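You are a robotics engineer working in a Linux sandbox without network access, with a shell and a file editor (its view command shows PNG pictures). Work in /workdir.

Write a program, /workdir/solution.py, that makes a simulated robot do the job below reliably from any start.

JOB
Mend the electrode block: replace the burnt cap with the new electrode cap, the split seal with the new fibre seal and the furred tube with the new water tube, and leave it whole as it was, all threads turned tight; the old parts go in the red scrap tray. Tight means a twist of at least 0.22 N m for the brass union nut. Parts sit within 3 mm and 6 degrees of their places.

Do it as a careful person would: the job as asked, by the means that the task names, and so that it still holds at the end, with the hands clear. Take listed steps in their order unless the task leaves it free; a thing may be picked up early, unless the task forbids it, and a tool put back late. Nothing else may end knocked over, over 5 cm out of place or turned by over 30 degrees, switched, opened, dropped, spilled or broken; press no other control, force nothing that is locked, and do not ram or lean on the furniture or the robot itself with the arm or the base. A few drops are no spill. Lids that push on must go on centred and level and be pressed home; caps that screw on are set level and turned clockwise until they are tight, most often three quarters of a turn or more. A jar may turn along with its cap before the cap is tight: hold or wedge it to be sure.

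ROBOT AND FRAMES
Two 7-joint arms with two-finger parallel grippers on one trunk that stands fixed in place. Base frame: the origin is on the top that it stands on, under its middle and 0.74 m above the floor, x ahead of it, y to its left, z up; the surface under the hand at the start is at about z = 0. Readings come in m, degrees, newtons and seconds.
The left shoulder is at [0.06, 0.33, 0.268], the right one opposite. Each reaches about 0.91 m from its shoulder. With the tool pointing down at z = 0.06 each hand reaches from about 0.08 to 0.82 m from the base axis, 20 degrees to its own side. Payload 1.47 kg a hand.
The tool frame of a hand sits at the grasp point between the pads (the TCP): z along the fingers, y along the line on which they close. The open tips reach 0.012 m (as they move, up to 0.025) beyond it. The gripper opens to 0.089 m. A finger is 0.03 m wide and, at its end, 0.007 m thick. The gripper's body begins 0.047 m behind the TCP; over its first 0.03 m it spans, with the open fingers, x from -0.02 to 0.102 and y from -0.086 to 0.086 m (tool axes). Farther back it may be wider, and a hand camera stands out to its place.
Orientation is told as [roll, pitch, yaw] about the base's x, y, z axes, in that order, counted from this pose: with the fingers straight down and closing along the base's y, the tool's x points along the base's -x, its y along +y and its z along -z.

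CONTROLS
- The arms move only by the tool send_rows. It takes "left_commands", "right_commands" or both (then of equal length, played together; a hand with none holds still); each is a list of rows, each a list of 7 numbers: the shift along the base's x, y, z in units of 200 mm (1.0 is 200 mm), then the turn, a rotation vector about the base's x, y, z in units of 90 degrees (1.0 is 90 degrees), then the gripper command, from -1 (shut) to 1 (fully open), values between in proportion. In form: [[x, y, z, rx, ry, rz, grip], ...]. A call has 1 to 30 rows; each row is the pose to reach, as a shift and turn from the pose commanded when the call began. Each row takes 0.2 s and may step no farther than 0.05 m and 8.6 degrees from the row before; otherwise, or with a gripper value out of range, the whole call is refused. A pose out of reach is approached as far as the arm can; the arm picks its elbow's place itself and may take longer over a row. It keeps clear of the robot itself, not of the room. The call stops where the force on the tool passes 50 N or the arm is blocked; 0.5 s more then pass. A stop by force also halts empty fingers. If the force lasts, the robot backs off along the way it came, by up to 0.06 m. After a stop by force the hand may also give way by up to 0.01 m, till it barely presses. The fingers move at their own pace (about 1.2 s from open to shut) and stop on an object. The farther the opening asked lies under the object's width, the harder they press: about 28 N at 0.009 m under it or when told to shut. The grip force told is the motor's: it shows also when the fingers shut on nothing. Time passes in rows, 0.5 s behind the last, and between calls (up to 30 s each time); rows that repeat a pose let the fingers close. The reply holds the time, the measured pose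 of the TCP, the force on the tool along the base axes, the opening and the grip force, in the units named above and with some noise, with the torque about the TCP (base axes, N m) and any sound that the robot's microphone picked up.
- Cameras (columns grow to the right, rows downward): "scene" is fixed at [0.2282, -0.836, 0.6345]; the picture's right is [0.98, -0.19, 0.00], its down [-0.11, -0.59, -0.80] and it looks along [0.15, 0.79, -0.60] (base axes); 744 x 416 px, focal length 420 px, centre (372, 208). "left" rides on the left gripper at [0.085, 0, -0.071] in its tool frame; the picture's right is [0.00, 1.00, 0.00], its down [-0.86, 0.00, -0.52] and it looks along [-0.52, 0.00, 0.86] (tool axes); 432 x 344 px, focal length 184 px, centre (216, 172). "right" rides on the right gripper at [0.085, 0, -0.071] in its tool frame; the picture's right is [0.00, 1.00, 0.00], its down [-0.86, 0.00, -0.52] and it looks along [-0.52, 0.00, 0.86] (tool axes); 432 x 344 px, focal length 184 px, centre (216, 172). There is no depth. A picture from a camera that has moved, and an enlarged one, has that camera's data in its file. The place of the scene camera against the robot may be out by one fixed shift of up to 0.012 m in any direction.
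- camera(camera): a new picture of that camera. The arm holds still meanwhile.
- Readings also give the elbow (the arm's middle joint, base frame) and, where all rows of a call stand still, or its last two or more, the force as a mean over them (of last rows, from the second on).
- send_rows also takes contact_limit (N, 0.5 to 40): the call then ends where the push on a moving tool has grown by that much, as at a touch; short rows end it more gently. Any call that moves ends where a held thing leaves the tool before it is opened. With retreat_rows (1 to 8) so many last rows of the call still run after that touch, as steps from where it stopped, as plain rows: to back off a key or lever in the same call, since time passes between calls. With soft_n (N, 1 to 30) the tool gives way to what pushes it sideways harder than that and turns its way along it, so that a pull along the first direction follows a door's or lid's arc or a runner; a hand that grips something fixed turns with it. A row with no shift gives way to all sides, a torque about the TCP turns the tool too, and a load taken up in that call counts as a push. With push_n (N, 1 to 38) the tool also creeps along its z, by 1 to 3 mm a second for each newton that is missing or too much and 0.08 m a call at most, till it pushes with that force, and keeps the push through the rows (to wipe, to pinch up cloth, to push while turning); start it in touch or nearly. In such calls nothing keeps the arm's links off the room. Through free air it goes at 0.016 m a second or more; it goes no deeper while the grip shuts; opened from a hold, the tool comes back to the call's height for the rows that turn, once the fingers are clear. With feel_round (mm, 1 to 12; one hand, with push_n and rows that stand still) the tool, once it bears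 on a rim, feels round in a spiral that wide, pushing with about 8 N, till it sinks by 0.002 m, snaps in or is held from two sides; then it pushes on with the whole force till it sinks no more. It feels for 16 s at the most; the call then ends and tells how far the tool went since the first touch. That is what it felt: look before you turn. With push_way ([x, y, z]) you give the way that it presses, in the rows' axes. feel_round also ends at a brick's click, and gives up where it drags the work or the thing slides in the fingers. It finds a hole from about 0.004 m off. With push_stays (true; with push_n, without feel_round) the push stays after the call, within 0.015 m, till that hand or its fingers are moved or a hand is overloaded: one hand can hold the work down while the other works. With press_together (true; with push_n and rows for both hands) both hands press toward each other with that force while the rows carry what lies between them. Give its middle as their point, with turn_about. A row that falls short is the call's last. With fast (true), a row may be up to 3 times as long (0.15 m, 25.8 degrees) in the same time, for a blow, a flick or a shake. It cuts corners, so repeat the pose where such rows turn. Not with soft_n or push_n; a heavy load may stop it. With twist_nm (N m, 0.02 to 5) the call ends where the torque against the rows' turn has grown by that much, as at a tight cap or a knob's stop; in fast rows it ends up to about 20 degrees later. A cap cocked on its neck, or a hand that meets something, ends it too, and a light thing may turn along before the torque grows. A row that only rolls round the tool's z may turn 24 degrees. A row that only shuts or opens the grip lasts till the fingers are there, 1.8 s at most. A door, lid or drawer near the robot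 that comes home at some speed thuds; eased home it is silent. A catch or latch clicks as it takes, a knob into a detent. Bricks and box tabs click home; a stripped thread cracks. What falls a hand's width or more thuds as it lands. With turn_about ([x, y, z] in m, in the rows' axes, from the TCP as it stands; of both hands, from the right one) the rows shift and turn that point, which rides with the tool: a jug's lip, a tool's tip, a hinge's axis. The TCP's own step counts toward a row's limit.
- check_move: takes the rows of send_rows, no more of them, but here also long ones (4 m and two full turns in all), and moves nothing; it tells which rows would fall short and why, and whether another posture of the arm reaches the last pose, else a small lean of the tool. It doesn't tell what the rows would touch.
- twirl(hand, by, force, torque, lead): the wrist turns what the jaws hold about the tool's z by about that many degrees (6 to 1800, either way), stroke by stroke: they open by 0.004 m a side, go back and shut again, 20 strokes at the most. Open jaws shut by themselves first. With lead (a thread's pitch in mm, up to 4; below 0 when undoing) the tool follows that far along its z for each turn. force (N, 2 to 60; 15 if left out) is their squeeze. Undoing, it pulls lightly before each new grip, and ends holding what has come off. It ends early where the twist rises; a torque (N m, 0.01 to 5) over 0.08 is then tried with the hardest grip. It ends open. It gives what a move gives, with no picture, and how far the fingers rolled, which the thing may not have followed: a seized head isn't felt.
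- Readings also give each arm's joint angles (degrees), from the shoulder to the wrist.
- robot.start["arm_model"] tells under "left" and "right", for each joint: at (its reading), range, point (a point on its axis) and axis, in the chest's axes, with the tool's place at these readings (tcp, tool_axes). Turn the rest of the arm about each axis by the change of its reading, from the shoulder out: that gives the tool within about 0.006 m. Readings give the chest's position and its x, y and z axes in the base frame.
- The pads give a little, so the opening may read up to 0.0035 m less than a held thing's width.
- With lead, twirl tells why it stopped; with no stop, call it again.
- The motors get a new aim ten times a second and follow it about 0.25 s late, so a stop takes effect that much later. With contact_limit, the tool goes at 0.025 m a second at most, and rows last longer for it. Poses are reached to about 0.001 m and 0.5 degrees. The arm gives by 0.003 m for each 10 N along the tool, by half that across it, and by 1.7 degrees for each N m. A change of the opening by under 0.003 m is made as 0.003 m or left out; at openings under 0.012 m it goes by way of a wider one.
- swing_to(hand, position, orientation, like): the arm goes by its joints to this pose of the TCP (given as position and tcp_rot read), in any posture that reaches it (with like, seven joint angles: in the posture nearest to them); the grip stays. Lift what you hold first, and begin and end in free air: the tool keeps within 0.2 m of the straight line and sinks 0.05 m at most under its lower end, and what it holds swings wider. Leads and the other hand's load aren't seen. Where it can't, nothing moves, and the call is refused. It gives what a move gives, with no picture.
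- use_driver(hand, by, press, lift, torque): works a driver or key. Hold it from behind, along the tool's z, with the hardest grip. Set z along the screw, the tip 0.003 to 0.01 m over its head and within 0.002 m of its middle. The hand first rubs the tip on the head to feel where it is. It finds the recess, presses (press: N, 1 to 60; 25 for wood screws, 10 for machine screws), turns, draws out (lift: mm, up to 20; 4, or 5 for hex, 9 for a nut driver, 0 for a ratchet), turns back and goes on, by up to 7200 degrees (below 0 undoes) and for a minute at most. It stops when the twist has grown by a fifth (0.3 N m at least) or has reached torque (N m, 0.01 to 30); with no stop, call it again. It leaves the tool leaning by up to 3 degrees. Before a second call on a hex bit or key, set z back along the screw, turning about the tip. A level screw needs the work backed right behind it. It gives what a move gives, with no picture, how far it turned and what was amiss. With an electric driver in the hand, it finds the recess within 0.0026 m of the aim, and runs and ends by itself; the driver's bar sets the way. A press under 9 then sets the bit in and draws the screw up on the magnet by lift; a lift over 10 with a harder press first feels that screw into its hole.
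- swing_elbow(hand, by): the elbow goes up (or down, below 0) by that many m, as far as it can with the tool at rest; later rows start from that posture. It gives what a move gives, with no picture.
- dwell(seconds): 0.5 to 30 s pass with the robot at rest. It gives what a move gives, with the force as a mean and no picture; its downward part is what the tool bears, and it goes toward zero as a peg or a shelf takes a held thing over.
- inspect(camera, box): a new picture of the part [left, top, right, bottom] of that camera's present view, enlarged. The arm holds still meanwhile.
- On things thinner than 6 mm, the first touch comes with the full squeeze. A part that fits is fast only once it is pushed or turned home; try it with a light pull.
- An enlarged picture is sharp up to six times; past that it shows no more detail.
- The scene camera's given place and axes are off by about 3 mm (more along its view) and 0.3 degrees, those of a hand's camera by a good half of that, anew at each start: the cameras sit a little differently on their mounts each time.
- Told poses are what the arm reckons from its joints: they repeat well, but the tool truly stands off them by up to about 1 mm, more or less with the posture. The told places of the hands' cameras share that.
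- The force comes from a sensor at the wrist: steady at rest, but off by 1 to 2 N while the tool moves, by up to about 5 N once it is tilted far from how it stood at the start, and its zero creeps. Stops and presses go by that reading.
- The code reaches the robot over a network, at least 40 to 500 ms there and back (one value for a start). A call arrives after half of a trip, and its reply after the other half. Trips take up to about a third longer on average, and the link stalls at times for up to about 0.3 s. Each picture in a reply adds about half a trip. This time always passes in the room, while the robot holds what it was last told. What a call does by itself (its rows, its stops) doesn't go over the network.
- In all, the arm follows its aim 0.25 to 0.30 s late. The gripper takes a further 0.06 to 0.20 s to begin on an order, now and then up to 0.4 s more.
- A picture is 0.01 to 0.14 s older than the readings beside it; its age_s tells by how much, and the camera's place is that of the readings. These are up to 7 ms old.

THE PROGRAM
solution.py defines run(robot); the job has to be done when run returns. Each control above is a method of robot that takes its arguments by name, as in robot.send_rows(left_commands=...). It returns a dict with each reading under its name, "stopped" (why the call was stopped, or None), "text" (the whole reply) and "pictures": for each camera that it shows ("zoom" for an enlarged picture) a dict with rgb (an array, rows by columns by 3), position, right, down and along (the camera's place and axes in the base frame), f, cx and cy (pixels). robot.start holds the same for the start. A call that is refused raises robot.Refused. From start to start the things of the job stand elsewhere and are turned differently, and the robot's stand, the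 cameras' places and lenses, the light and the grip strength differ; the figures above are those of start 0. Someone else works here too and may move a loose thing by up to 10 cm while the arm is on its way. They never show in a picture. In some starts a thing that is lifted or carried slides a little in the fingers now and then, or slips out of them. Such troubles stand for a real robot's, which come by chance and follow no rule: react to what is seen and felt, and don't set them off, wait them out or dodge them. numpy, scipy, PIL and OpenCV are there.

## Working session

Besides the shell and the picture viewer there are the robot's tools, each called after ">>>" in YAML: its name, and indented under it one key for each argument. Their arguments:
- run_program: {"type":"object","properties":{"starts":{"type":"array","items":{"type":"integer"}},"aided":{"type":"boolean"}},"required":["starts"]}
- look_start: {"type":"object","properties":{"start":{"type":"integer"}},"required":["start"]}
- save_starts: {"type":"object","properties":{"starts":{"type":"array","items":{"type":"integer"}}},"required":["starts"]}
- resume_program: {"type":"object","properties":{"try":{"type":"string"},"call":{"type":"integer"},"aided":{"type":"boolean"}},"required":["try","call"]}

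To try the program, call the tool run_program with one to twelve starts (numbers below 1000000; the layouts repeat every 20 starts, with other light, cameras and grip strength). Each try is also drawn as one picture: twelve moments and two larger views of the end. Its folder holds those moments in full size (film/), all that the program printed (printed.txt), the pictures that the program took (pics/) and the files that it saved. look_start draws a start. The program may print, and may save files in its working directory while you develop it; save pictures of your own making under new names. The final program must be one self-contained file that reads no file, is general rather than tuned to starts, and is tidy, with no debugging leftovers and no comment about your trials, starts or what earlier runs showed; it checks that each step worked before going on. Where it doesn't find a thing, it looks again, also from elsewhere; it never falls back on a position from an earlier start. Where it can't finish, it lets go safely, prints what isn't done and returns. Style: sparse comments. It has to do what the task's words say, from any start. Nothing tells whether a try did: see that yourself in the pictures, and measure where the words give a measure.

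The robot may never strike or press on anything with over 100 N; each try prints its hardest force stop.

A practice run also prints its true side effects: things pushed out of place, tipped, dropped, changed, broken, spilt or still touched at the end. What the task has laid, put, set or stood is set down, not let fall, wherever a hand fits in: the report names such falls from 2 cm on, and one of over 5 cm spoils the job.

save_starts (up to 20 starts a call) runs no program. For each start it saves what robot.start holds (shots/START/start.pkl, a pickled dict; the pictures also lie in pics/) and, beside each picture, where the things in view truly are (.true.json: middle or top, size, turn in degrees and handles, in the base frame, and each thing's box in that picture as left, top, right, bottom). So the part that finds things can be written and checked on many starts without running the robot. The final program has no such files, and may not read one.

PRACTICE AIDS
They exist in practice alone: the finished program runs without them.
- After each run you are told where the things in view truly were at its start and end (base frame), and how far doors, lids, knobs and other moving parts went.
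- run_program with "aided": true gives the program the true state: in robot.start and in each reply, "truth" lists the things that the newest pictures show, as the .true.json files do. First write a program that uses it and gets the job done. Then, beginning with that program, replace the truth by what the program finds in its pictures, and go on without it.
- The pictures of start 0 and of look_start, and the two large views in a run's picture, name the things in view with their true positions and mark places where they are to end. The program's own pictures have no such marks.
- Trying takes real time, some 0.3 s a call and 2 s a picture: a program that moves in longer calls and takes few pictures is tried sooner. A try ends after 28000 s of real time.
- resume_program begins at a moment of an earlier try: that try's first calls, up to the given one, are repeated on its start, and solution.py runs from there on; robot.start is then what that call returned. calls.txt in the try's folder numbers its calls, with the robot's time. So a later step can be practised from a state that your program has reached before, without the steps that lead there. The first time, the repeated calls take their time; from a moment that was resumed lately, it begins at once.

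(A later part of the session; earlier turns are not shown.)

View /workdir/tmp/m0.png

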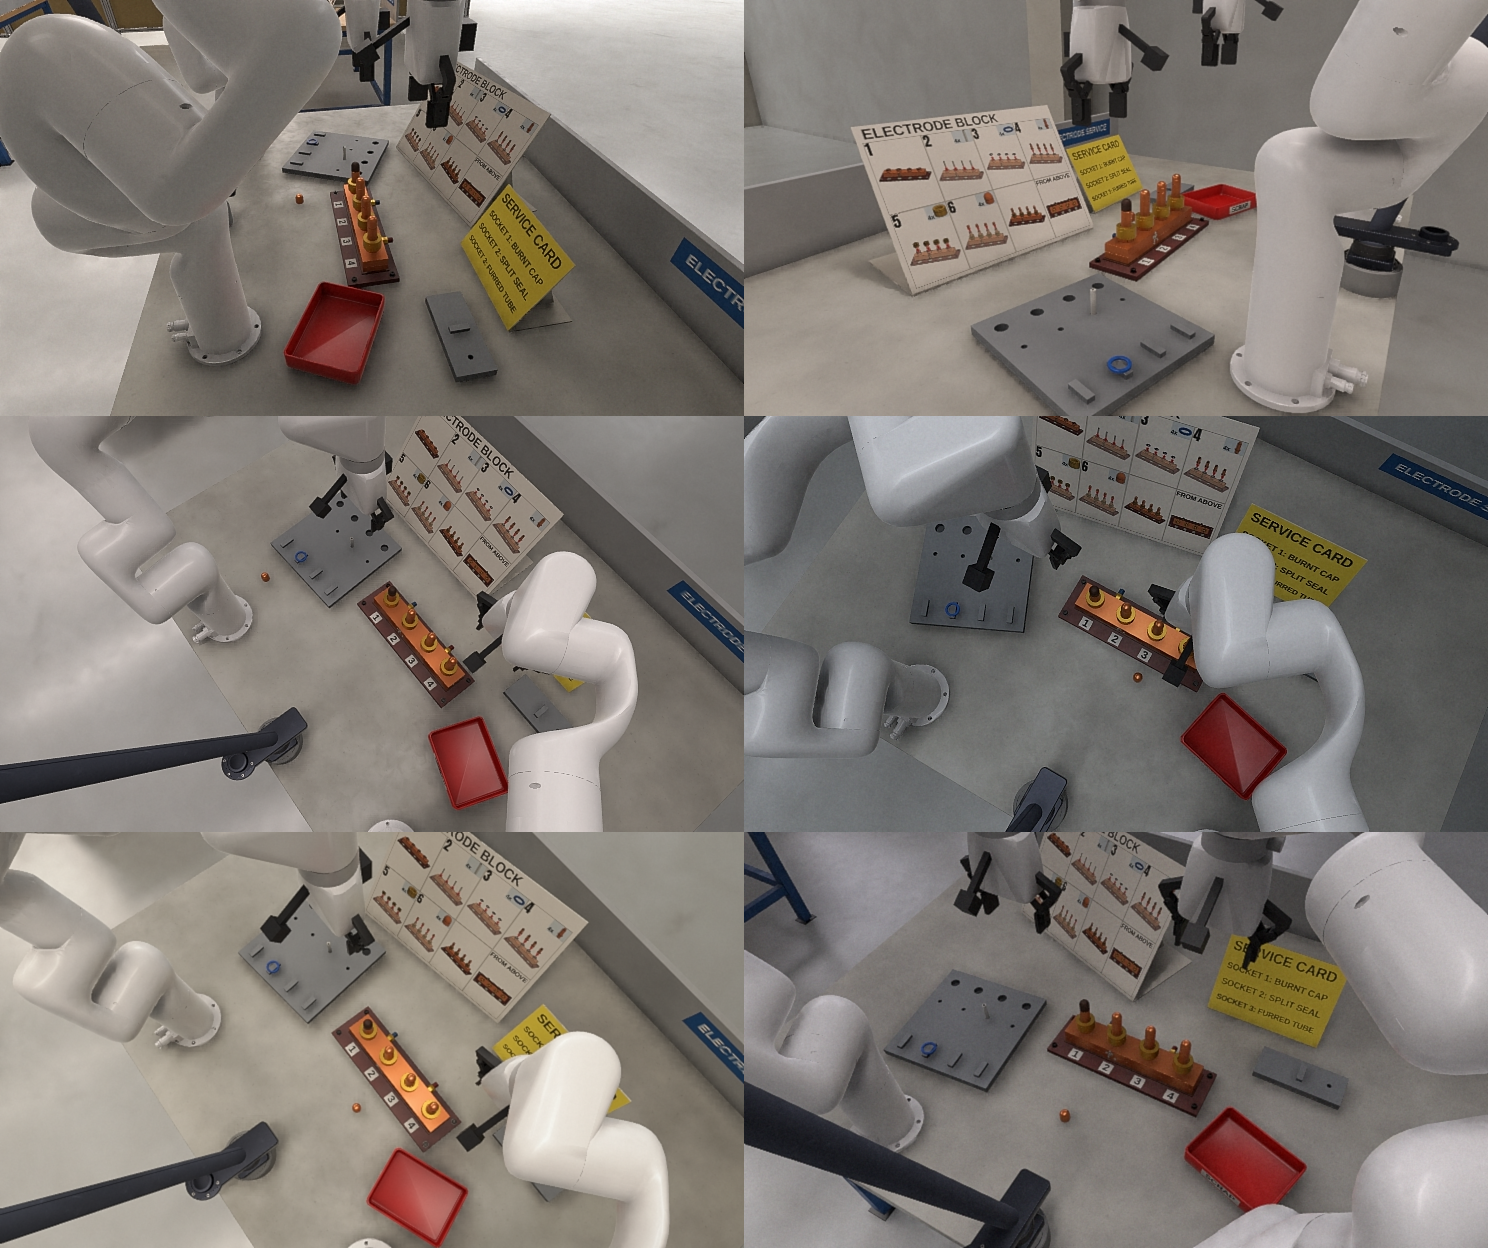

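View /workdir/tmp/m1.png

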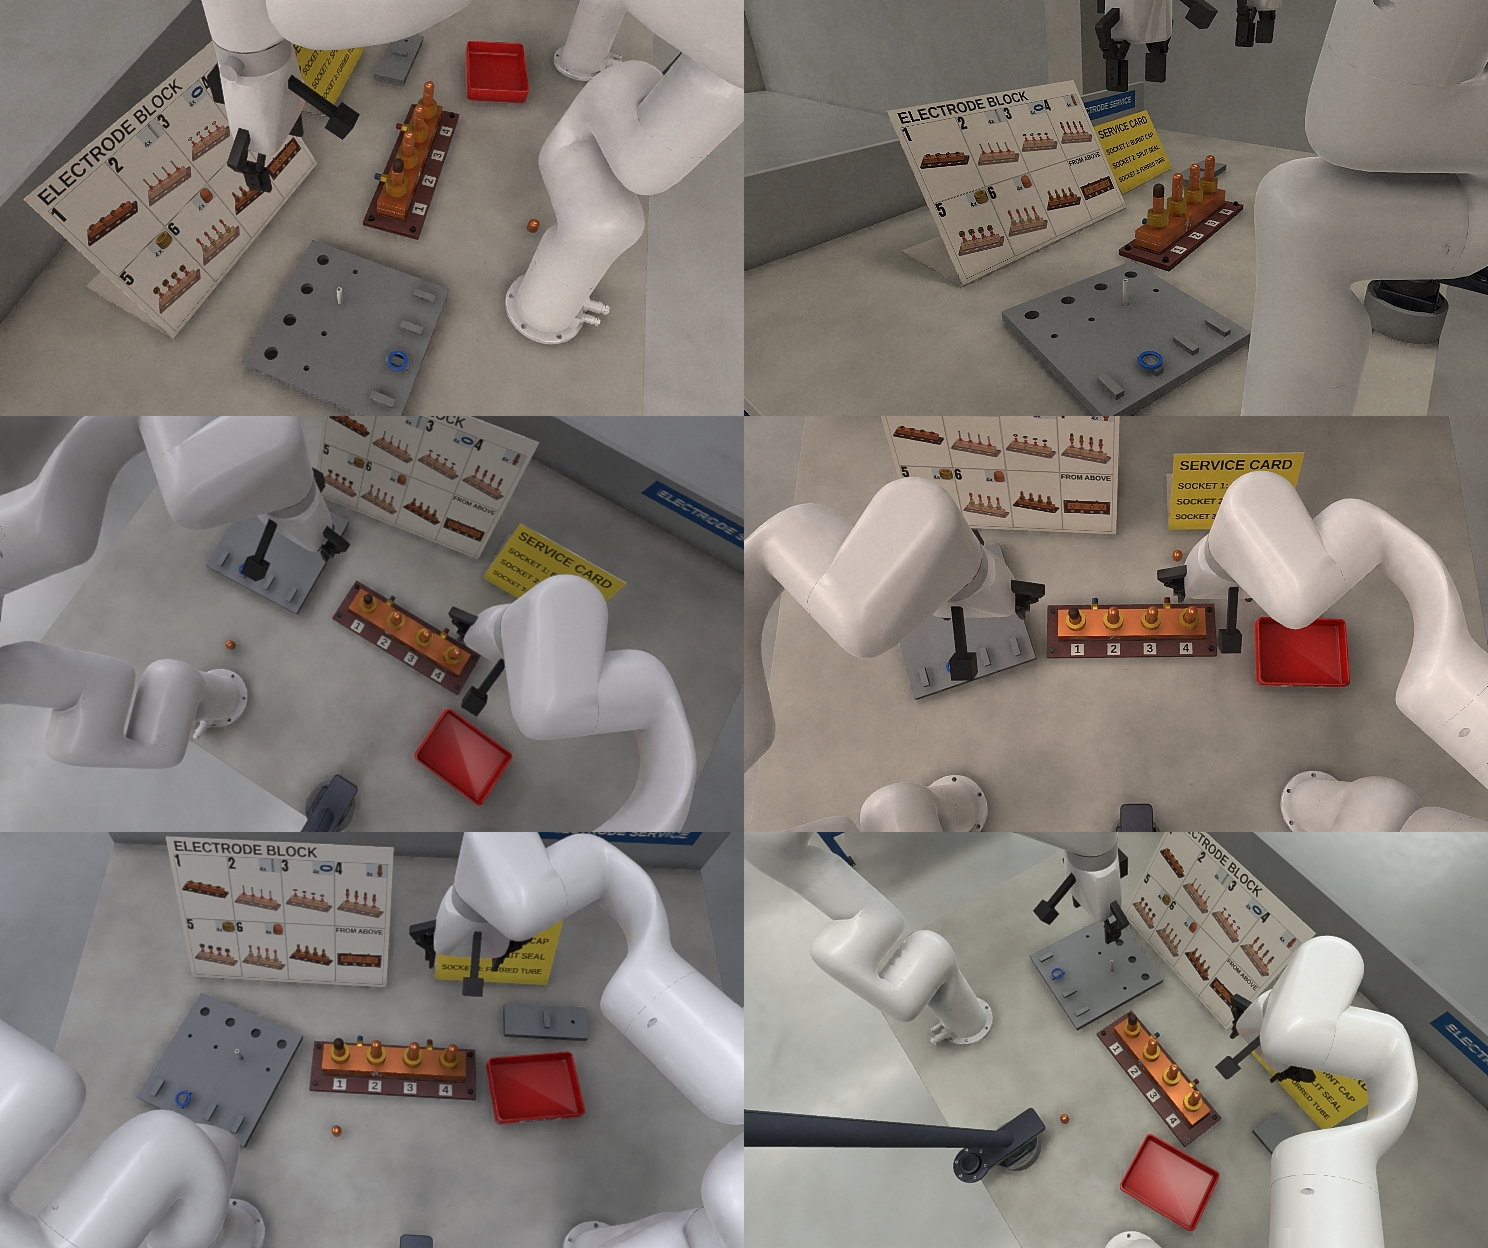

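View /workdir/tmp/m2.png

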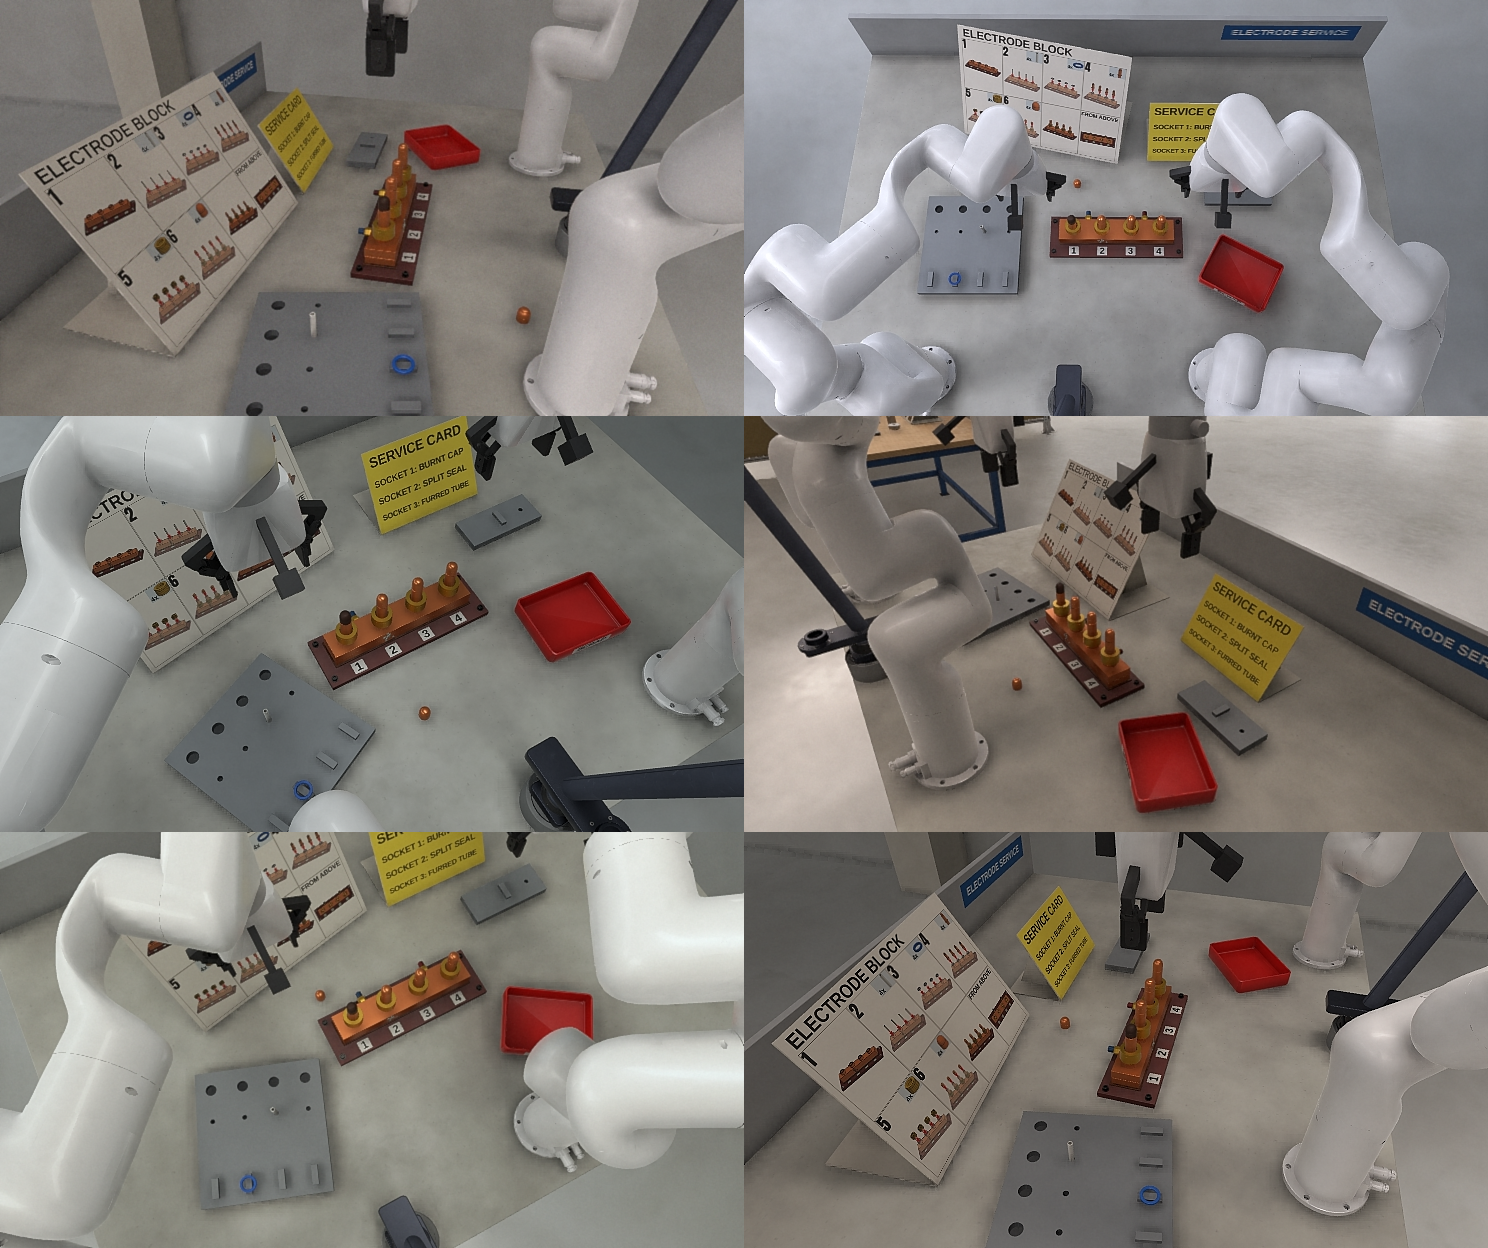

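```bash
cd /workdir
cat > tmp/base0.py <<'E'
import numpy as np, cv2, pickle
from scipy.spatial.transform import Rotation as Rot

R0 = np.diag([-1.0, 1.0, -1.0])

def ori(roll=0, pitch=0, yaw=0):
    return Rot.from_euler('xyz', [roll, pitch, yaw], degrees=True).as_matrix() @ R0

class Bot:
    def __init__(s, robot):
        s.r = robot; s.last = robot.start
        s.p = {h: np.array(s.last[h+'_position']) for h in ('left','right')}
        s.R = {h: ori(*s.last[h+'_tcp_rot']) for h in ('left','right')}
        s.g = {'left':1.0,'right':1.0}
        s.n=0
    def go(s, h, p, R=None, g=None, step=0.04, **kw):
        p=np.array(p,float); R=s.R[h] if R is None else R
        if g is not None: s.g[h]=g
        d=p-s.p[h]; rv=Rot.from_matrix(R@s.R[h].T).as_rotvec(degrees=True)
        n=int(max(1,np.ceil(np.linalg.norm(d)/step),np.ceil(np.linalg.norm(rv)/8)))
        rows=[[*(d*k/n/0.2),*(rv*k/n/90),s.g[h]] for k in range(1,n+1)]
        s.last=s.r.send_rows(**{h+'_commands':[[float(v) for v in r] for r in rows]},**kw)
        s.p[h]=p; s.R[h]=R
        if s.last['stopped']: print('STOP',s.last['text'])
        return s.last
    def save(s,name,pic):
        cv2.imwrite(name+'.png',pic['rgb'][...,::-1]); pickle.dump(pic,open(name+'.pkl','wb'))
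    def zoom(s,cam,box,name):
        r=s.r.inspect(camera=cam,box=[int(v) for v in box]); s.save(name,r['pictures']['zoom']); return r
    def cam(s,cam,name):
        r=s.r.camera(camera=cam); s.save(name,r['pictures'][cam]); return r
def proj(pic,P):
    d=np.asarray(P)-pic['position']; z=d@pic['along']
    return np.stack([pic['cx']+pic['f']*(d@pic['right'])/z, pic['cy']+pic['f']*(d@pic['down'])/z],-1)
E
cat tmp/base0.py > solution.py; cat >> solution.py <<'E'
def run(robot):
    b=Bot(robot)
    for t in robot.start['truth']: print(t)
    r=b.zoom('scene',[185,10,400,160],'board')
    print(r['text']); print({k:(v if k!='rgb' else v.shape) for k,v in r['pictures']['zoom'].items()})
    b.zoom('scene',[185,30,295,100],'board1')
    b.zoom('scene',[290,30,400,100],'board2')
    b.zoom('scene',[185,90,295,160],'board3')
    b.zoom('scene',[290,90,400,160],'board4')
    r=b.go('left',[0.40,0.155,0.2],ori())
    print(r['text'], r.keys(), r['pictures'].keys())
    r=b.cam('left','l1'); pic=r['pictures']['left']
    for i in range(2):
        u=proj(pic,[0.4,0.155-0.07*i,0.08]); b.zoom('left',[u[0]-50,u[1]-45,u[0]+50,u[1]+45],f'sock{i}')
    r=b.go('left',[0.38,0.38,0.16],ori())
    r=b.cam('left','l2'); pic=r['pictures']['left']
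    for n,P in (('tube',[0.396,0.356,0.032]),('seal',[0.303,0.455,0.028])):
        u=proj(pic,P); b.zoom('left',[u[0]-40,max(0,u[1]-35),u[0]+40,u[1]+35],n)
E
```

```text
(no output)
```

>>> run_program:
  starts: [10]
  aided: true

```text
start 10: the program ran to its end; ended at 8 s after 13 calls; force stops 0; side effects: none; picture: runs/002_start10/film.png
truly, at the start (base frame, m): electrode shank middle [0.4, 0.155, 0.081], turned -90.0 degrees; fibre seal middle [0.303, 0.455, 0.028], turned -111.0 degrees; electrode shank middle [0.4, 0.085, 0.081], turned -90.0 degrees; water tube middle [0.396, 0.356, 0.032], turned -111.0 degrees; electrode shank middle [0.4, 0.015, 0.081], turned -90.0 degrees; electrode shank middle [0.4, -0.055, 0.081], turned -90.0 degrees; brass union nut middle [0.4, 0.155, 0.065], turned -90.0 degrees; electrode cap middle [0.261, 0.154, 0.011], turned 96.0 degrees; brass union nut middle [0.4, 0.085, 0.065], turned -90.0 degrees; electrode cap middle [0.4, 0.085, 0.117], turned -90.0 degrees; brass union nut middle [0.4, 0.015, 0.065], turned -90.0 degrees; electrode cap middle [0.4, 0.015, 0.117], turned -90.0 degrees; brass union nut middle [0.4, -0.055, 0.065], turned -90.0 degrees; electrode cap middle [0.4, -0.055, 0.117], turned -90.0 degrees; burnt cap middle [0.4, 0.155, 0.117], turned -90.0 degrees; scrap tray top [0.367, -0.228, 0.004], turned -82.0 degrees
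truly, at the end (base frame, m): electrode shank middle [0.4, 0.155, 0.081], turned -90.0 degrees; fibre seal middle [0.303, 0.455, 0.028], turned -111.0 degrees; electrode shank middle [0.4, 0.085, 0.081], turned -90.0 degrees; water tube middle [0.396, 0.356, 0.032], turned -111.0 degrees; electrode shank middle [0.4, 0.015, 0.081], turned -90.0 degrees; electrode shank middle [0.4, -0.055, 0.081], turned -90.0 degrees; brass union nut middle [0.4, 0.155, 0.065], turned -90.0 degrees; brass union nut middle [0.4, 0.085, 0.065], turned -90.0 degrees; electrode cap middle [0.4, 0.085, 0.117], turned -90.0 degrees; brass union nut middle [0.4, 0.015, 0.065], turned -90.0 degrees; electrode cap middle [0.4, 0.015, 0.117], turned -90.0 degrees; brass union nut middle [0.4, -0.055, 0.065], turned -90.0 degrees; electrode cap middle [0.4, -0.055, 0.117], turned -90.0 degrees; burnt cap middle [0.4, 0.155, 0.117], turned -90.0 degrees; scrap tray top [0.367, -0.228, 0.004], turned -82.0 degrees; grey parts board middle [0.378, 0.395, 0.013], turned -111.0 degrees
[0.054, 0.076]}
{'name': 'electrode cap', 'centre': [0.4, 0.085, 0.117], 'size': [0.02, 0.02, 0.022], 'yaw': -90.0, 'tilt': 0, 'foot_top_z': [0.106, 0.128]}
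{'name': 'brass union nut', 'centre': [0.4, 0.015, 0.065], 'size': [0.038, 0.038, 0.022], 'yaw': -90.0, 'tilt': 0, 'foot_top_z': [0.054, 0.076]}
{'name': 'electrode cap', 'centre': [0.4, 0.015, 0.117], 'size': [0.02, 0.02, 0.022], 'yaw': -90.0, 'tilt': 0, 'foot_top_z': [0.106, 0.128]}
{'name': 'brass union nut', 'centre': [0.4, -0.055, 0.065], 'size': [0.038, 0.038, 0.022], 'yaw': -90.0, 'tilt': 0, 'foot_top_z': [0.054, 0.076]}
{'name': 'electrode cap', 'centre': [0.4, -0.055, 0.117], 'size': [0.02, 0.02, 0.022], 'yaw': -90.0, 'tilt': 0, 'foot_top_z': [0.106, 0.128]}
{'name': 'burnt cap', 'centre': [0.4, 0.155, 0.117], 'size': [0.02, 0.02, 0.022], 'yaw': -90.0, 'tilt': 0, 'foot_top_z': [0.106, 0.128]}
{'name': 'scrap tray', 'top': [0.367, -0.228, 0.004], 'size': [0.162, 0.122], 'yaw': -82.0}
2.77 times; it has an f, cx and cy of its own
{'position': array([0.0045, 0.0647, 1.1049]), 'right': array([ 0.0564, -0.9984,  0.    ]), 'down': array([-0.9257, -0.0523, -0.3745]), 'along': array([ 0.3739,  0.0211, -0.9272]), 'f': 1584.9, 'cx': 592.5, 'cy': 549.1, 'age_s': 0.045, 'rgb': (416, 744, 3)}
clock: 4.6
left_position: [0.4002, 0.1549, 0.1996]
left_tcp_rot: [0.1, 0.0, 0.0]
left_wrist_force: [0.0, -0.1, 0.0]
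left_wrist_torque: [0.02, 0.0, 0.0]
left_gripper_width: 0.0888
left_grip_force: 0.1
left_joint angles: [-58.5, -57.9, 67.5, 132.7, 52.0, 83.1, 164.6]
left_elbow: [-0.023, 0.1021, 0.4411]
right_position: [0.4608, -0.0431, 0.3427]
right_tcp_rot: [0.0, 0.0, 0.0]
right_wrist_force: [0.0, 0.0, 0.1]
right_wrist_torque: [0.01, 0.0, 0.0]
right_gripper_width: 0.0888
right_grip_force: 0.0
right_joint angles: [27.6, 2.9, 8.3, 94.7, -0.4, 82.4, -144.1]
right_elbow: [0.116, -0.2921, 0.5581]
left joints allow a turn about the tool's z of: [360.0, -10.0]
chest position: [0.0, -0.0002, 0.2679]
chest axes: [[1.0, -0.0001, 0.0], [0.0001, 1.0, 0.0], [0.0, 0.0, 1.0]] dict_keys(['stopped', 'text', 'clock', 'left_position', 'left_tcp_rot', 'left_wrist_force', 'left_wrist_torque', 'left_gripper_width', 'left_grip_force', 'left_joint angles', 'left_elbow', 'right_position', 'right_tcp_rot', 'right_wrist_force', 'right_wrist_torque', 'right_gripper_width', 'right_grip_force', 'right_joint angles', 'right_elbow', "left joints allow a turn about the tool's z of", 'chest position', 'chest axes', 'truth', 'pictures']) dict_keys([])
```

```bash
cd /workdir; ls runs/002_start10 runs/002_start10/*/; cat runs/002_start10/calls.txt; cat > tmp/cat.py <<'E'
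import sys, cv2, numpy as np
# usage: cat.py out cols width files...
out,cols,w=sys.argv[1],int(sys.argv[2]),int(sys.argv[3])
ims=[]
for f in sys.argv[4:]:
    i=cv2.imread(f); h=int(i.shape[0]*w/i.shape[1]); i=cv2.resize(i,(w,h),interpolation=cv2.INTER_CUBIC if w>i.shape[1] else cv2.INTER_AREA)
    cv2.putText(i,f.split('/')[-1][:-4],(3,14),0,0.45,(0,255,0),1); ims.append(i)
H=max(i.shape[0] for i in ims)
ims=[np.pad(i,((0,H-i.shape[0]),(0,0),(0,0))) for i in ims]
while len(ims)%cols: ims.append(np.zeros_like(ims[0]))
cv2.imwrite(out,np.vstack([np.hstack(ims[k:k+cols]) for k in range(0,len(ims),cols)]))
E
cd runs/002_start10; find . -name 'board*.png'; D=$(dirname $(find . -name board1.png)); python3 ../../tmp/cat.py ../../tmp/a.png 2 744 $D/board[1-4].png; python3 ../../tmp/cat.py ../../tmp/b.png 3 500 $D/l1.png $D/sock?.png $D/l2.png $D/tube.png $D/seal.png
```

```text
runs/002_start10:
board.pkl
board.png
board1.pkl
board1.png
board2.pkl
board2.png
board3.pkl
board3.png
board4.pkl
board4.png
calls.txt
film
film.png
l1.pkl
l1.png
l2.pkl
l2.png
pics
printed.txt
seal.pkl
seal.png
sock0.pkl
sock0.png
sock1.pkl
sock1.png
solution.py
tube.pkl
tube.png

runs/002_start10/film/:
00_0s.png
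01_0s.png
02_0s.png
03_5s.png
04_5s.png
05_5s.png
06_5s.png
07_5s.png
08_5s.png
09_8s.png
10_8s.png
11_8s.png

runs/002_start10/pics/:
000_left.json
000_left.png
000_right.json
000_right.png
000_scene.json
000_scene.png
001_zoom.json
001_zoom.png
002_zoom.json
002_zoom.png
003_zoom.json
003_zoom.png
004_zoom.json
004_zoom.png
005_zoom.json
005_zoom.png
007_left.json
007_left.png
008_zoom.json
008_zoom.png
009_zoom.json
009_zoom.png
012_left.json
012_left.png
013_zoom.json
013_zoom.png
014_zoom.json
014_zoom.png
1 0.1 s inspect
2 0.3 s inspect
3 0.5 s inspect
4 0.7 s inspect
5 0.9 s inspect
6 4.6 s send_rows
7 4.7 s camera
8 4.9 s inspect
9 5.1 s inspect
10 7.0 s send_rows
11 7.2 s camera
12 7.3 s inspect
13 7.5 s inspect
./board1.png
./board4.png
./board.png
./board3.png
./board2.png
```

View /workdir/tmp/a.png

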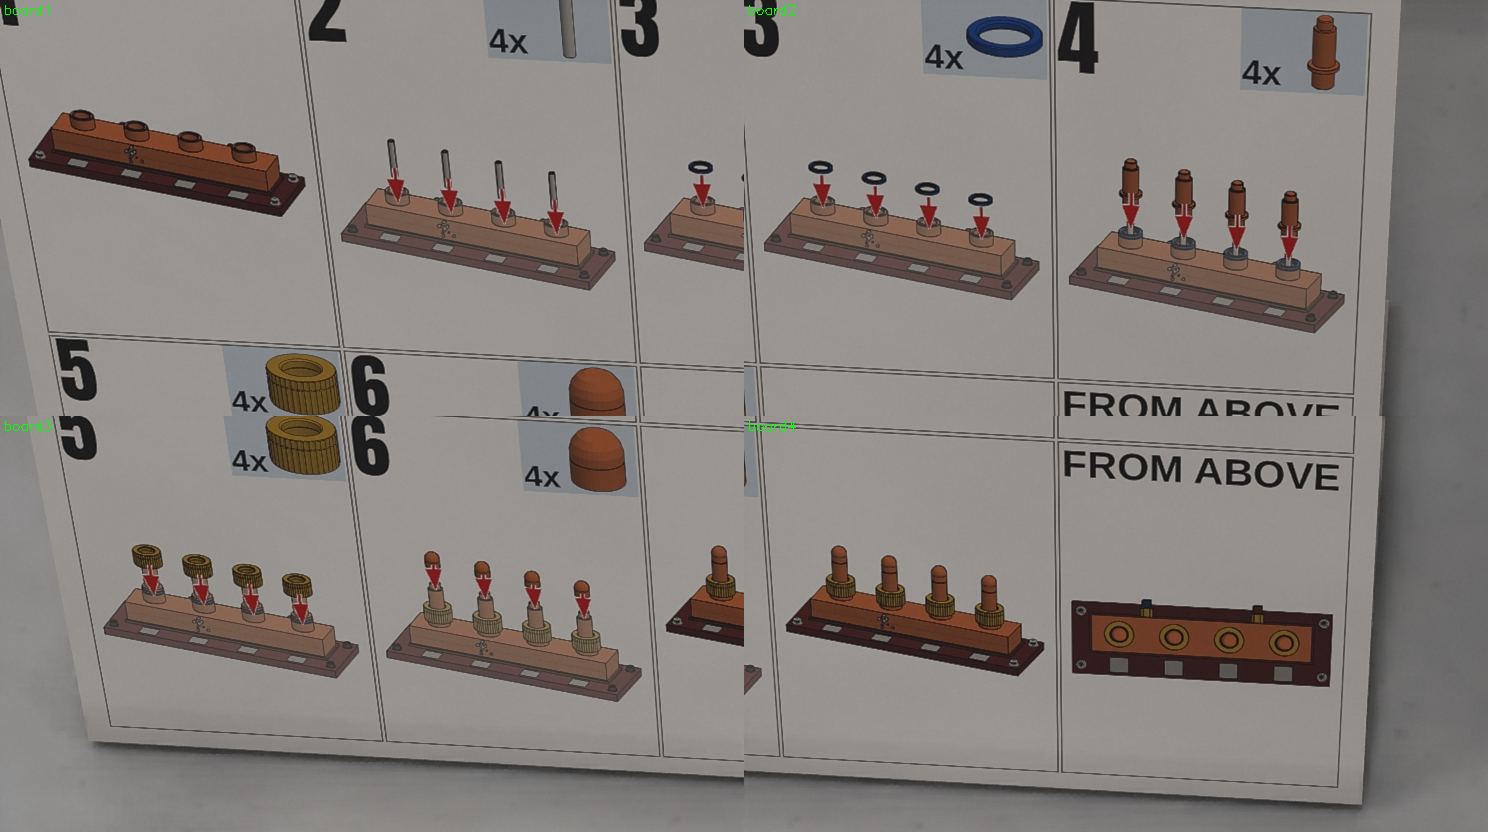

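View /workdir/tmp/b.png

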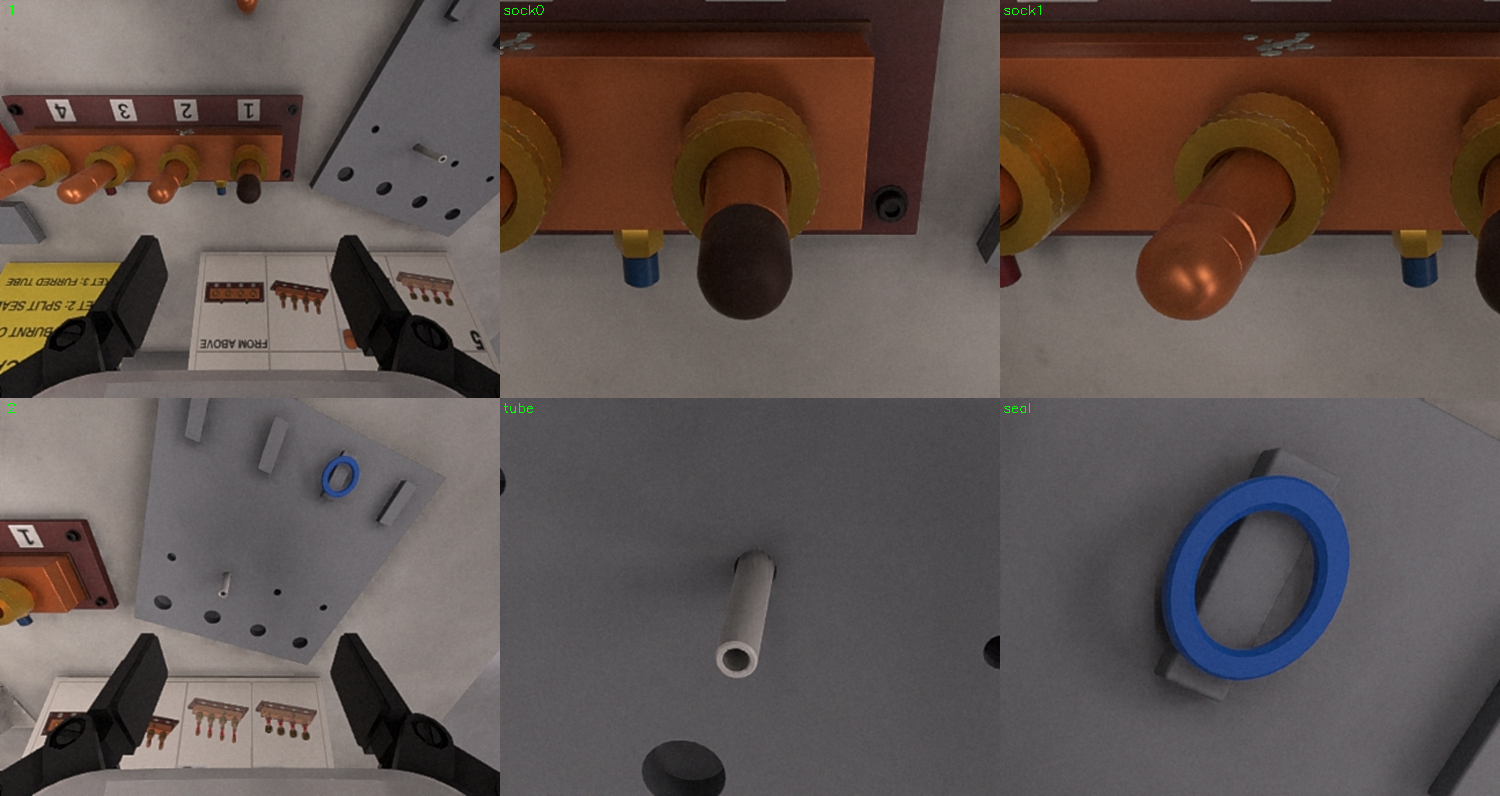

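```bash
cd /workdir; python3 - <<'E'
import pickle
for i in range(20):
    d=pickle.load(open(f'shots/{i}/start.pkl','rb'))
    print(i,d['left_position'],d['left_joint angles'],d['right_position'],d['right_joint angles'],d['chest position'][2], round(d['pictures']['left']['f']),d['arm_model']['left']['point'][0])
E
cat tmp/base0.py > solution.py; cat >> solution.py <<'E'
def st(r,h='left'):
    print(r['clock'],r[h+'_position'],r[h+'_tcp_rot'],'F',r[h+'_wrist_force'],'T',r[h+'_wrist_torque'],'w',r[h+'_gripper_width'],'gf',r[h+'_grip_force'],r['stopped'], [l for l in r['text'].split('\n') if not l.startswith(('left_','right_','chest','clock','left j','right j'))])
def run(robot):
    b=Bot(robot); h='left'
    def sync(r):
        b.p[h]=np.array(r[h+'_position'])
    b.go(h,[0.25,0.08,0.2],ori())
    b.go(h,[0.25,0.06,0.04],ori())
    for w in (0.0888,0.06,0.046,0.038,0.03,0.02,0.008,0):
        g=w/0.0888*2-1
        r=b.go(h,[0.25,0.06,0.032],g=g); sync(r)
        r=b.go(h,[0.25,0.06,0.032],g=g); sync(r)
        rows=[[0,0,-0.001*k/0.2,0,0,0,g] for k in range(1,26)]
        r=robot.send_rows(left_commands=rows,contact_limit=2); st(r); sync(r)
    b.go(h,[0.25,0.06,0.2],g=-0.1)
    b.go(h,[0.40,0.155,0.2])
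    r=b.go(h,[0.40,0.155,0.132]); st(r)
    b.cam(h,'a0')
    r=b.go(h,[0.40,0.155,0.132],g=-1); st(r)
    b.zoom(h,[156,160,276,260],'a1')
    for k in range(1,13):
        r=b.go(h,[0.40,0.155,0.132+0.0015*k]); st(r)
    b.zoom(h,[156,160,276,260],'a2')
    r=b.go(h,[0.40,0.155,0.2]); st(r)
    b.cam(h,'a3')
    b.zoom(h,[166,100,266,180],'a4')
E
```

```text
0 [0.3838, 0.0806, 0.3219] [42.1, -13.9, -3.9, 116.0, -1.1, 77.7, -141.5] [0.4224, -0.2611, 0.3754] [88.8, -42.8, -49.9, 110.8, -31.6, 98.5, -137.5] 0.2679 184 [0.06, 0.33, 0.0]
1 [0.3845, 0.2569, 0.2972] [40.5, -31.3, -21.9, 132.1, -11.4, 77.5, -156.0] [0.316, -0.0471, 0.3714] [41.9, -18.2, 4.8, 111.8, 1.5, 86.3, -133.7] 0.268 184 [0.06, 0.33, 0.0]
2 [0.4064, 0.2221, 0.301] [82.4, -39.2, -48.4, 125.4, -28.7, 84.0, -135.6] [0.4378, -0.1499, 0.2935] [84.6, -20.0, -51.3, 118.0, -16.0, 75.4, -140.8] 0.2679 184 [0.06, 0.33, 0.0]
3 [0.3532, 0.1697, 0.3847] [63.7, -30.3, -24.5, 116.1, -12.1, 91.8, -138.2] [0.3801, -0.0943, 0.2998] [48.5, -16.0, -10.6, 121.4, -3.0, 74.5, -140.9] 0.2681 184 [0.06, 0.33, 0.0]
4 [0.3644, 0.1444, 0.3878] [60.4, -24.6, -21.7, 112.5, -8.7, 90.5, -139.6] [0.4072, -0.2194, 0.3127] [78.3, -35.6, -45.6, 123.6, -24.9, 83.8, -138.5] 0.2679 184 [0.06, 0.33, 0.0]
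5 [0.3462, 0.1836, 0.3431] [62.9, -35.1, -25.3, 125.9, -14.4, 86.4, -137.7] [0.3698, -0.1295, 0.3907] [58.4, -21.3, -19.6, 109.9, -7.0, 90.3, -140.0] 0.2681 184 [0.06, 0.33, 0.0]
6 [0.4572, 0.4053, 0.3148] [-24.2, -14.9, 11.8, 117.8, 3.1, 76.8, 166.5] [0.4617, -0.0289, 0.3973] [24.8, 7.0, 13.3, 80.8, -1.6, 92.4, -142.0] 0.2679 184 [0.06, 0.33, 0.0]
7 [0.3706, 0.1256, 0.327] [55.7, -22.1, -18.3, 121.2, -6.9, 80.0, -140.2] [0.3319, -0.2083, 0.3615] [62.1, -39.5, -24.7, 125.2, -15.4, 91.5, -137.8] 0.268 184 [0.06, 0.33, 0.0]
8 [0.3819, 0.2618, 0.3702] [68.8, -39.4, -37.1, 118.8, -22.6, 94.2, -143.2] [0.3847, -0.0741, 0.3548] [38.1, -12.4, 0.2, 109.2, 0.0, 83.3, -141.7] 0.2679 184 [0.06, 0.33, 0.0]
9 [0.3364, 0.2004, 0.3911] [67.8, -37.6, -26.9, 118.4, -16.1, 95.9, -135.8] [0.3759, -0.1088, 0.323] [54.0, -19.0, -15.9, 119.7, -5.3, 78.7, -140.2] 0.268 184 [0.06, 0.33, 0.0]
10 [0.2862, 0.6607, 0.3756] [-86.3, -16.2, 25.5, 107.6, 6.9, 87.1, 117.9] [0.4608, -0.043, 0.3427] [27.6, 2.9, 8.3, 94.7, -0.4, 82.4, -144.1] 0.2679 184 [0.06, 0.33, 0.0]
11 [0.3515, 0.1725, 0.3395] [61.8, -32.3, -24.5, 125.1, -12.9, 84.9, -138.2] [0.426, -0.1806, 0.2942] [81.7, -26.8, -49.1, 121.7, -20.5, 77.5, -139.5] 0.268 184 [0.06, 0.33, 0.0]
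12 [0.3317, 0.2097, 0.3875] [53.1, -36.3, -18.6, 120.7, -11.1, 94.0, -142.9] [0.3671, -0.1364, 0.3874] [62.2, -23.3, -22.6, 111.5, -8.9, 90.2, -138.7] 0.2679 184 [0.06, 0.33, 0.0]
13 [0.3832, 0.081, 0.3213] [36.9, -13.9, 0.6, 116.2, 0.1, 77.7, -142.6] [0.3692, -0.2792, 0.3803] [75.5, -46.9, -38.7, 118.2, -27.6, 100.2, -138.4] 0.268 184 [0.06, 0.33, 0.0]
14 [0.3781, 0.2664, 0.3505] [82.1, -49.7, -42.8, 122.0, -32.0, 97.8, -133.4] [0.3774, -0.1024, 0.3708] [46.5, -16.7, -9.0, 110.4, -2.5, 86.1, -141.9] 0.2679 184 [0.06, 0.33, 0.0]
15 [0.3182, -0.0395, 0.3745] [49.0, -4.7, 5.7, 98.1, 0.5, 86.6, -125.3] [0.434, -0.4228, 0.3613] [-69.4, -26.4, 42.6, 112.4, 17.6, 87.7, 149.3] 0.2679 184 [0.06, 0.33, 0.0]
16 [0.463, 0.0081, 0.3354] [24.6, 7.7, 15.3, 90.4, -2.0, 82.2, -139.9] [0.4399, -0.4473, 0.338] [-70.0, -23.1, 42.9, 114.6, 15.6, 83.0, 148.5] 0.268 184 [0.06, 0.33, 0.0]
17 [0.3679, 0.2805, 0.3665] [48.6, -36.9, -26.4, 122.5, -15.4, 91.3, -153.4] [0.3866, -0.0586, 0.364] [35.9, -10.1, 3.4, 105.5, 0.6, 84.6, -140.9] 0.2678 184 [0.06, 0.33, 0.0]
18 [0.3649, 0.1427, 0.3436] [61.4, -25.9, -23.1, 120.6, -10.0, 83.6, -138.5] [0.4081, -0.2176, 0.2939] [78.8, -35.8, -47.1, 126.4, -25.8, 80.8, -138.0] 0.2681 184 [0.06, 0.33, 0.0]
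19 [0.4253, 0.1831, 0.2913] [39.0, -17.1, -15.0, 123.4, -4.5, 73.2, -154.0] [0.4339, -0.2522, 0.3913] [90.2, -38.1, -51.6, 105.8, -29.3, 98.8, -139.7] 0.2681 184 [0.06, 0.33, 0.0]
```

>>> run_program:
  starts: [10]

```text
start 10: the program ran to its end; ended at 82 s after 48 calls; force stops 0; side effects: none; picture: runs/003_start10/film.png
truly, at the start (base frame, m): electrode shank middle [0.4, 0.155, 0.081], turned -90.0 degrees; fibre seal middle [0.303, 0.455, 0.028], turned -111.0 degrees; electrode shank middle [0.4, 0.085, 0.081], turned -90.0 degrees; water tube middle [0.396, 0.356, 0.032], turned -111.0 degrees; electrode shank middle [0.4, 0.015, 0.081], turned -90.0 degrees; electrode shank middle [0.4, -0.055, 0.081], turned -90.0 degrees; brass union nut middle [0.4, 0.155, 0.065], turned -90.0 degrees; electrode cap middle [0.261, 0.154, 0.011], turned 96.0 degrees; brass union nut middle [0.4, 0.085, 0.065], turned -90.0 degrees; electrode cap middle [0.4, 0.085, 0.117], turned -90.0 degrees; brass union nut middle [0.4, 0.015, 0.065], turned -90.0 degrees; electrode cap middle [0.4, 0.015, 0.117], turned -90.0 degrees; brass union nut middle [0.4, -0.055, 0.065], turned -90.0 degrees; electrode cap middle [0.4, -0.055, 0.117], turned -90.0 degrees; burnt cap middle [0.4, 0.155, 0.117], turned -90.0 degrees; scrap tray top [0.367, -0.228, 0.004], turned -82.0 degrees
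truly, at the end (base frame, m): electrode shank middle [0.4, 0.155, 0.081], turned -90.0 degrees; fibre seal middle [0.303, 0.455, 0.028], turned -111.0 degrees; electrode shank middle [0.4, 0.085, 0.081], turned -90.0 degrees; water tube middle [0.396, 0.356, 0.032], turned -111.0 degrees; electrode shank middle [0.4, 0.015, 0.081], turned -90.0 degrees; electrode shank middle [0.4, -0.055, 0.081], turned -90.0 degrees; brass union nut middle [0.4, 0.155, 0.065], turned -90.0 degrees; electrode cap middle [0.261, 0.154, 0.011], turned 96.0 degrees; brass union nut middle [0.4, 0.085, 0.065], turned -90.0 degrees; electrode cap middle [0.4, 0.085, 0.117], turned -90.0 degrees; brass union nut middle [0.4, 0.015, 0.065], turned -90.0 degrees; electrode cap middle [0.4, 0.015, 0.117], turned -90.0 degrees; brass union nut middle [0.4, -0.055, 0.065], turned -90.0 degrees; electrode cap middle [0.4, -0.055, 0.117], turned -90.0 degrees; burnt cap middle [0.4, 0.155, 0.117], turned -90.0 degrees; scrap tray top [0.367, -0.228, 0.004], turned -82.0 degrees
[-0.2, 0.0, -1.2] F [1.1, 2.9, 17.0] T [0.05, 0.0, 0.03] w 0.0 gf 22.8 None []
72.2 [0.2529, 0.0897, 0.0243] [-0.2, 0.0, -1.2] F [2.4, 2.2, 11.8] T [0.01, -0.02, 0.04] w 0.0 gf 22.9 None []
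73.1 [0.2529, 0.0897, 0.0243] [-0.1, 0.0, -1.2] F [3.1, 1.7, 9.2] T [0.01, -0.05, 0.04] w 0.0 gf 23.0 None []
74.0 [0.2525, 0.0895, 0.0244] [-0.1, 0.0, -1.3] F [2.6, 0.8, 4.5] T [0.03, -0.09, 0.01] w 0.0 gf 22.1 None []
74.8 [0.251, 0.0892, 0.0243] [-0.1, 0.2, -1.4] F [1.6, 0.0, 2.7] T [0.0, -0.06, 0.0] w 0.0 gf 22.2 None []
75.7 [0.251, 0.0893, 0.0244] [0.0, 0.4, -1.4] F [0.0, 0.1, 0.6] T [0.01, 0.02, 0.01] w 0.0 gf 22.9 None []
STOP clock: 76.5
left_position: [0.2512, 0.0893, 0.0264]
left_tcp_rot: [-0.1, 0.4, -1.4]
left_wrist_force: [0.3, 0.1, 0.3]
left_wrist_torque: [-0.01, 0.04, 0.01]
left_gripper_width: 0.0
left_grip_force: 22.7
left_joint angles: [-29.4, -92.8, 88.6, 154.2, 90.0, 93.6, 175.0]
left_elbow: [-0.169, 0.1401, 0.255]
right_position: [0.4608, -0.043, 0.3427]
right_tcp_rot: [0.0, 0.0, 0.0]
right_wrist_force: [-0.3, 0.0, 0.1]
right_wrist_torque: [-0.01, -0.04, 0.0]
right_gripper_width: 0.0888
right_grip_force: 0.1
right_joint angles: [27.6, 2.9, 8.3, 94.7, -0.4, 82.4, -144.1]
right_elbow: [0.116, -0.2921, 0.5581]
left joints allow a turn about the tool's z of: [350.0, 0.0]
chest position: [0.0, -0.0002, 0.2679]
chest axes: [[1.0, 0.0, 0.0], [0.0, 1.0, 0.0], [0.0, 0.0, 1.0]]
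stopped in row 1 (left hand): the held thing left the tool; the commanded pose is now the measured one
76.5 [0.2512, 0.0893, 0.0264] [-0.1, 0.4, -1.4] F [0.3, 0.1, 0.3] T [-0.01, 0.04, 0.01] w 0.0 gf 22.7 stopped in row 1 (left hand): the held thing left the tool; the commanded pose is now the measured one ['stopped in row 1 (left hand): the held thing left the tool; the commanded pose is now the measured one']
77.4 [0.2512, 0.0891, 0.0282] [0.0, 0.3, -1.4] F [0.5, 0.2, 0.5] T [-0.04, 0.07, 0.0] w 0.0 gf 22.9 None []
78.2 [0.2509, 0.0895, 0.0293] [-0.1, 0.4, -1.4] F [0.3, 0.3, 0.5] T [-0.04, 0.05, 0.01] w 0.0 gf 22.3 None []
79.3 [0.2512, 0.0894, 0.0313] [-0.1, 0.4, -1.4] F [0.0, 0.1, 0.4] T [-0.01, 0.0, 0.0] w 0.0 gf 23.1 None []
80.2 [0.2509, 0.0894, 0.0322] [-0.1, 0.4, -1.4] F [0.2, 0.0, 0.3] T [-0.01, 0.03, 0.01] w 0.0 gf 23.0 None []
81.2 [0.2509, 0.0894, 0.0321] [-0.1, 0.4, -1.4] F [0.2, 0.0, 0.3] T [0.0, 0.03, 0.01] w 0.0 gf 22.6 None ["left hand out of reach, approached as far as the arm can: row 1 (row 1: the arm would meet the robot's body; short by 0.025 m and 0.0 degrees)"]
```

```bash
cd /workdir; grep -E '^[0-9]+\.[0-9] ' runs/003_start10/printed.txt | cut -c1-330 | head -14
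```

```text
12.4 [0.2519, 0.1077, 0.1744] [0.0, 0.0, -0.1] F [0.2, -0.3, 0.3] T [0.04, 0.04, 0.0] w 0.0888 gf 0.1 None []
20.3 [0.2517, 0.1073, 0.1498] [0.0, 0.0, -0.1] F [-0.1, 0.1, 0.4] T [-0.02, -0.02, 0.0] w 0.06 gf 0.1 None []
28.2 [0.2519, 0.1071, 0.1248] [0.0, 0.0, -0.1] F [0.3, 0.0, 0.2] T [-0.01, 0.04, 0.0] w 0.046 gf 0.1 None []
36.1 [0.2521, 0.107, 0.0988] [0.0, 0.0, -0.1] F [0.6, 0.2, -0.1] T [-0.03, 0.08, 0.0] w 0.038 gf 0.1 None []
44.0 [0.2517, 0.1058, 0.0725] [0.0, 0.0, -0.1] F [0.2, 0.2, 0.1] T [-0.02, 0.02, 0.01] w 0.03 gf 0.1 None []
51.9 [0.252, 0.1042, 0.0455] [0.0, 0.0, 0.0] F [0.2, 0.1, 0.5] T [-0.02, 0.03, 0.01] w 0.02 gf 0.1 None []
58.5 [0.2515, 0.0909, 0.025] [0.0, 0.0, -1.0] F [0.0, -0.2, 0.6] T [0.03, 0.0, 0.0] w 0.0076 gf 0.0 stopped in row 18 (left hand): the force on the tool changed by as much as was asked; the commanded pose now lies on the row's line, as far along as the tool got ["stopped in row 18 (left hand): the force on the tool changed by as
61.9 [0.2517, 0.0888, 0.0244] [0.0, 0.0, -1.5] F [-0.1, 0.1, 0.2] T [-0.01, 0.0, 0.01] w 0.0 gf 22.7 stopped in row 3 (left hand): the force on the tool changed by as much as was asked; the commanded pose now lies on the row's line, as far along as the tool got ["stopped in row 3 (left hand): the force on the tool changed by as 
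65.0 [0.2515, 0.0884, 0.0238] [0.0, -0.1, -1.4] F [-1.5, 2.4, 22.5] T [0.28, 0.25, 0.0] w 0.0416 gf 4.3 None ["left hand out of reach, approached as far as the arm can: row 1 (row 1: the arm would meet the robot's body; short by 0.023 m and 0.0 degrees)"]
69.5 [0.2529, 0.0897, 0.0243] [-0.2, 0.0, -1.2] F [-0.8, 4.6, 23.4] T [0.07, 0.05, 0.01] w 0.0 gf 23.2 None []
70.5 [0.2529, 0.0897, 0.0243] [-0.2, 0.0, -1.2] F [0.4, 3.5, 19.6] T [0.04, 0.03, 0.02] w 0.0 gf 22.4 None []
71.4 [0.2529, 0.0897, 0.0243] [-0.2, 0.0, -1.2] F [1.1, 2.9, 17.0] T [0.05, 0.0, 0.03] w 0.0 gf 22.8 None []
72.2 [0.2529, 0.0897, 0.0243] [-0.2, 0.0, -1.2] F [2.4, 2.2, 11.8] T [0.01, -0.02, 0.04] w 0.0 gf 22.9 None []
73.1 [0.2529, 0.0897, 0.0243] [-0.1, 0.0, -1.2] F [3.1, 1.7, 9.2] T [0.01, -0.05, 0.04] w 0.0 gf 23.0 None []
```

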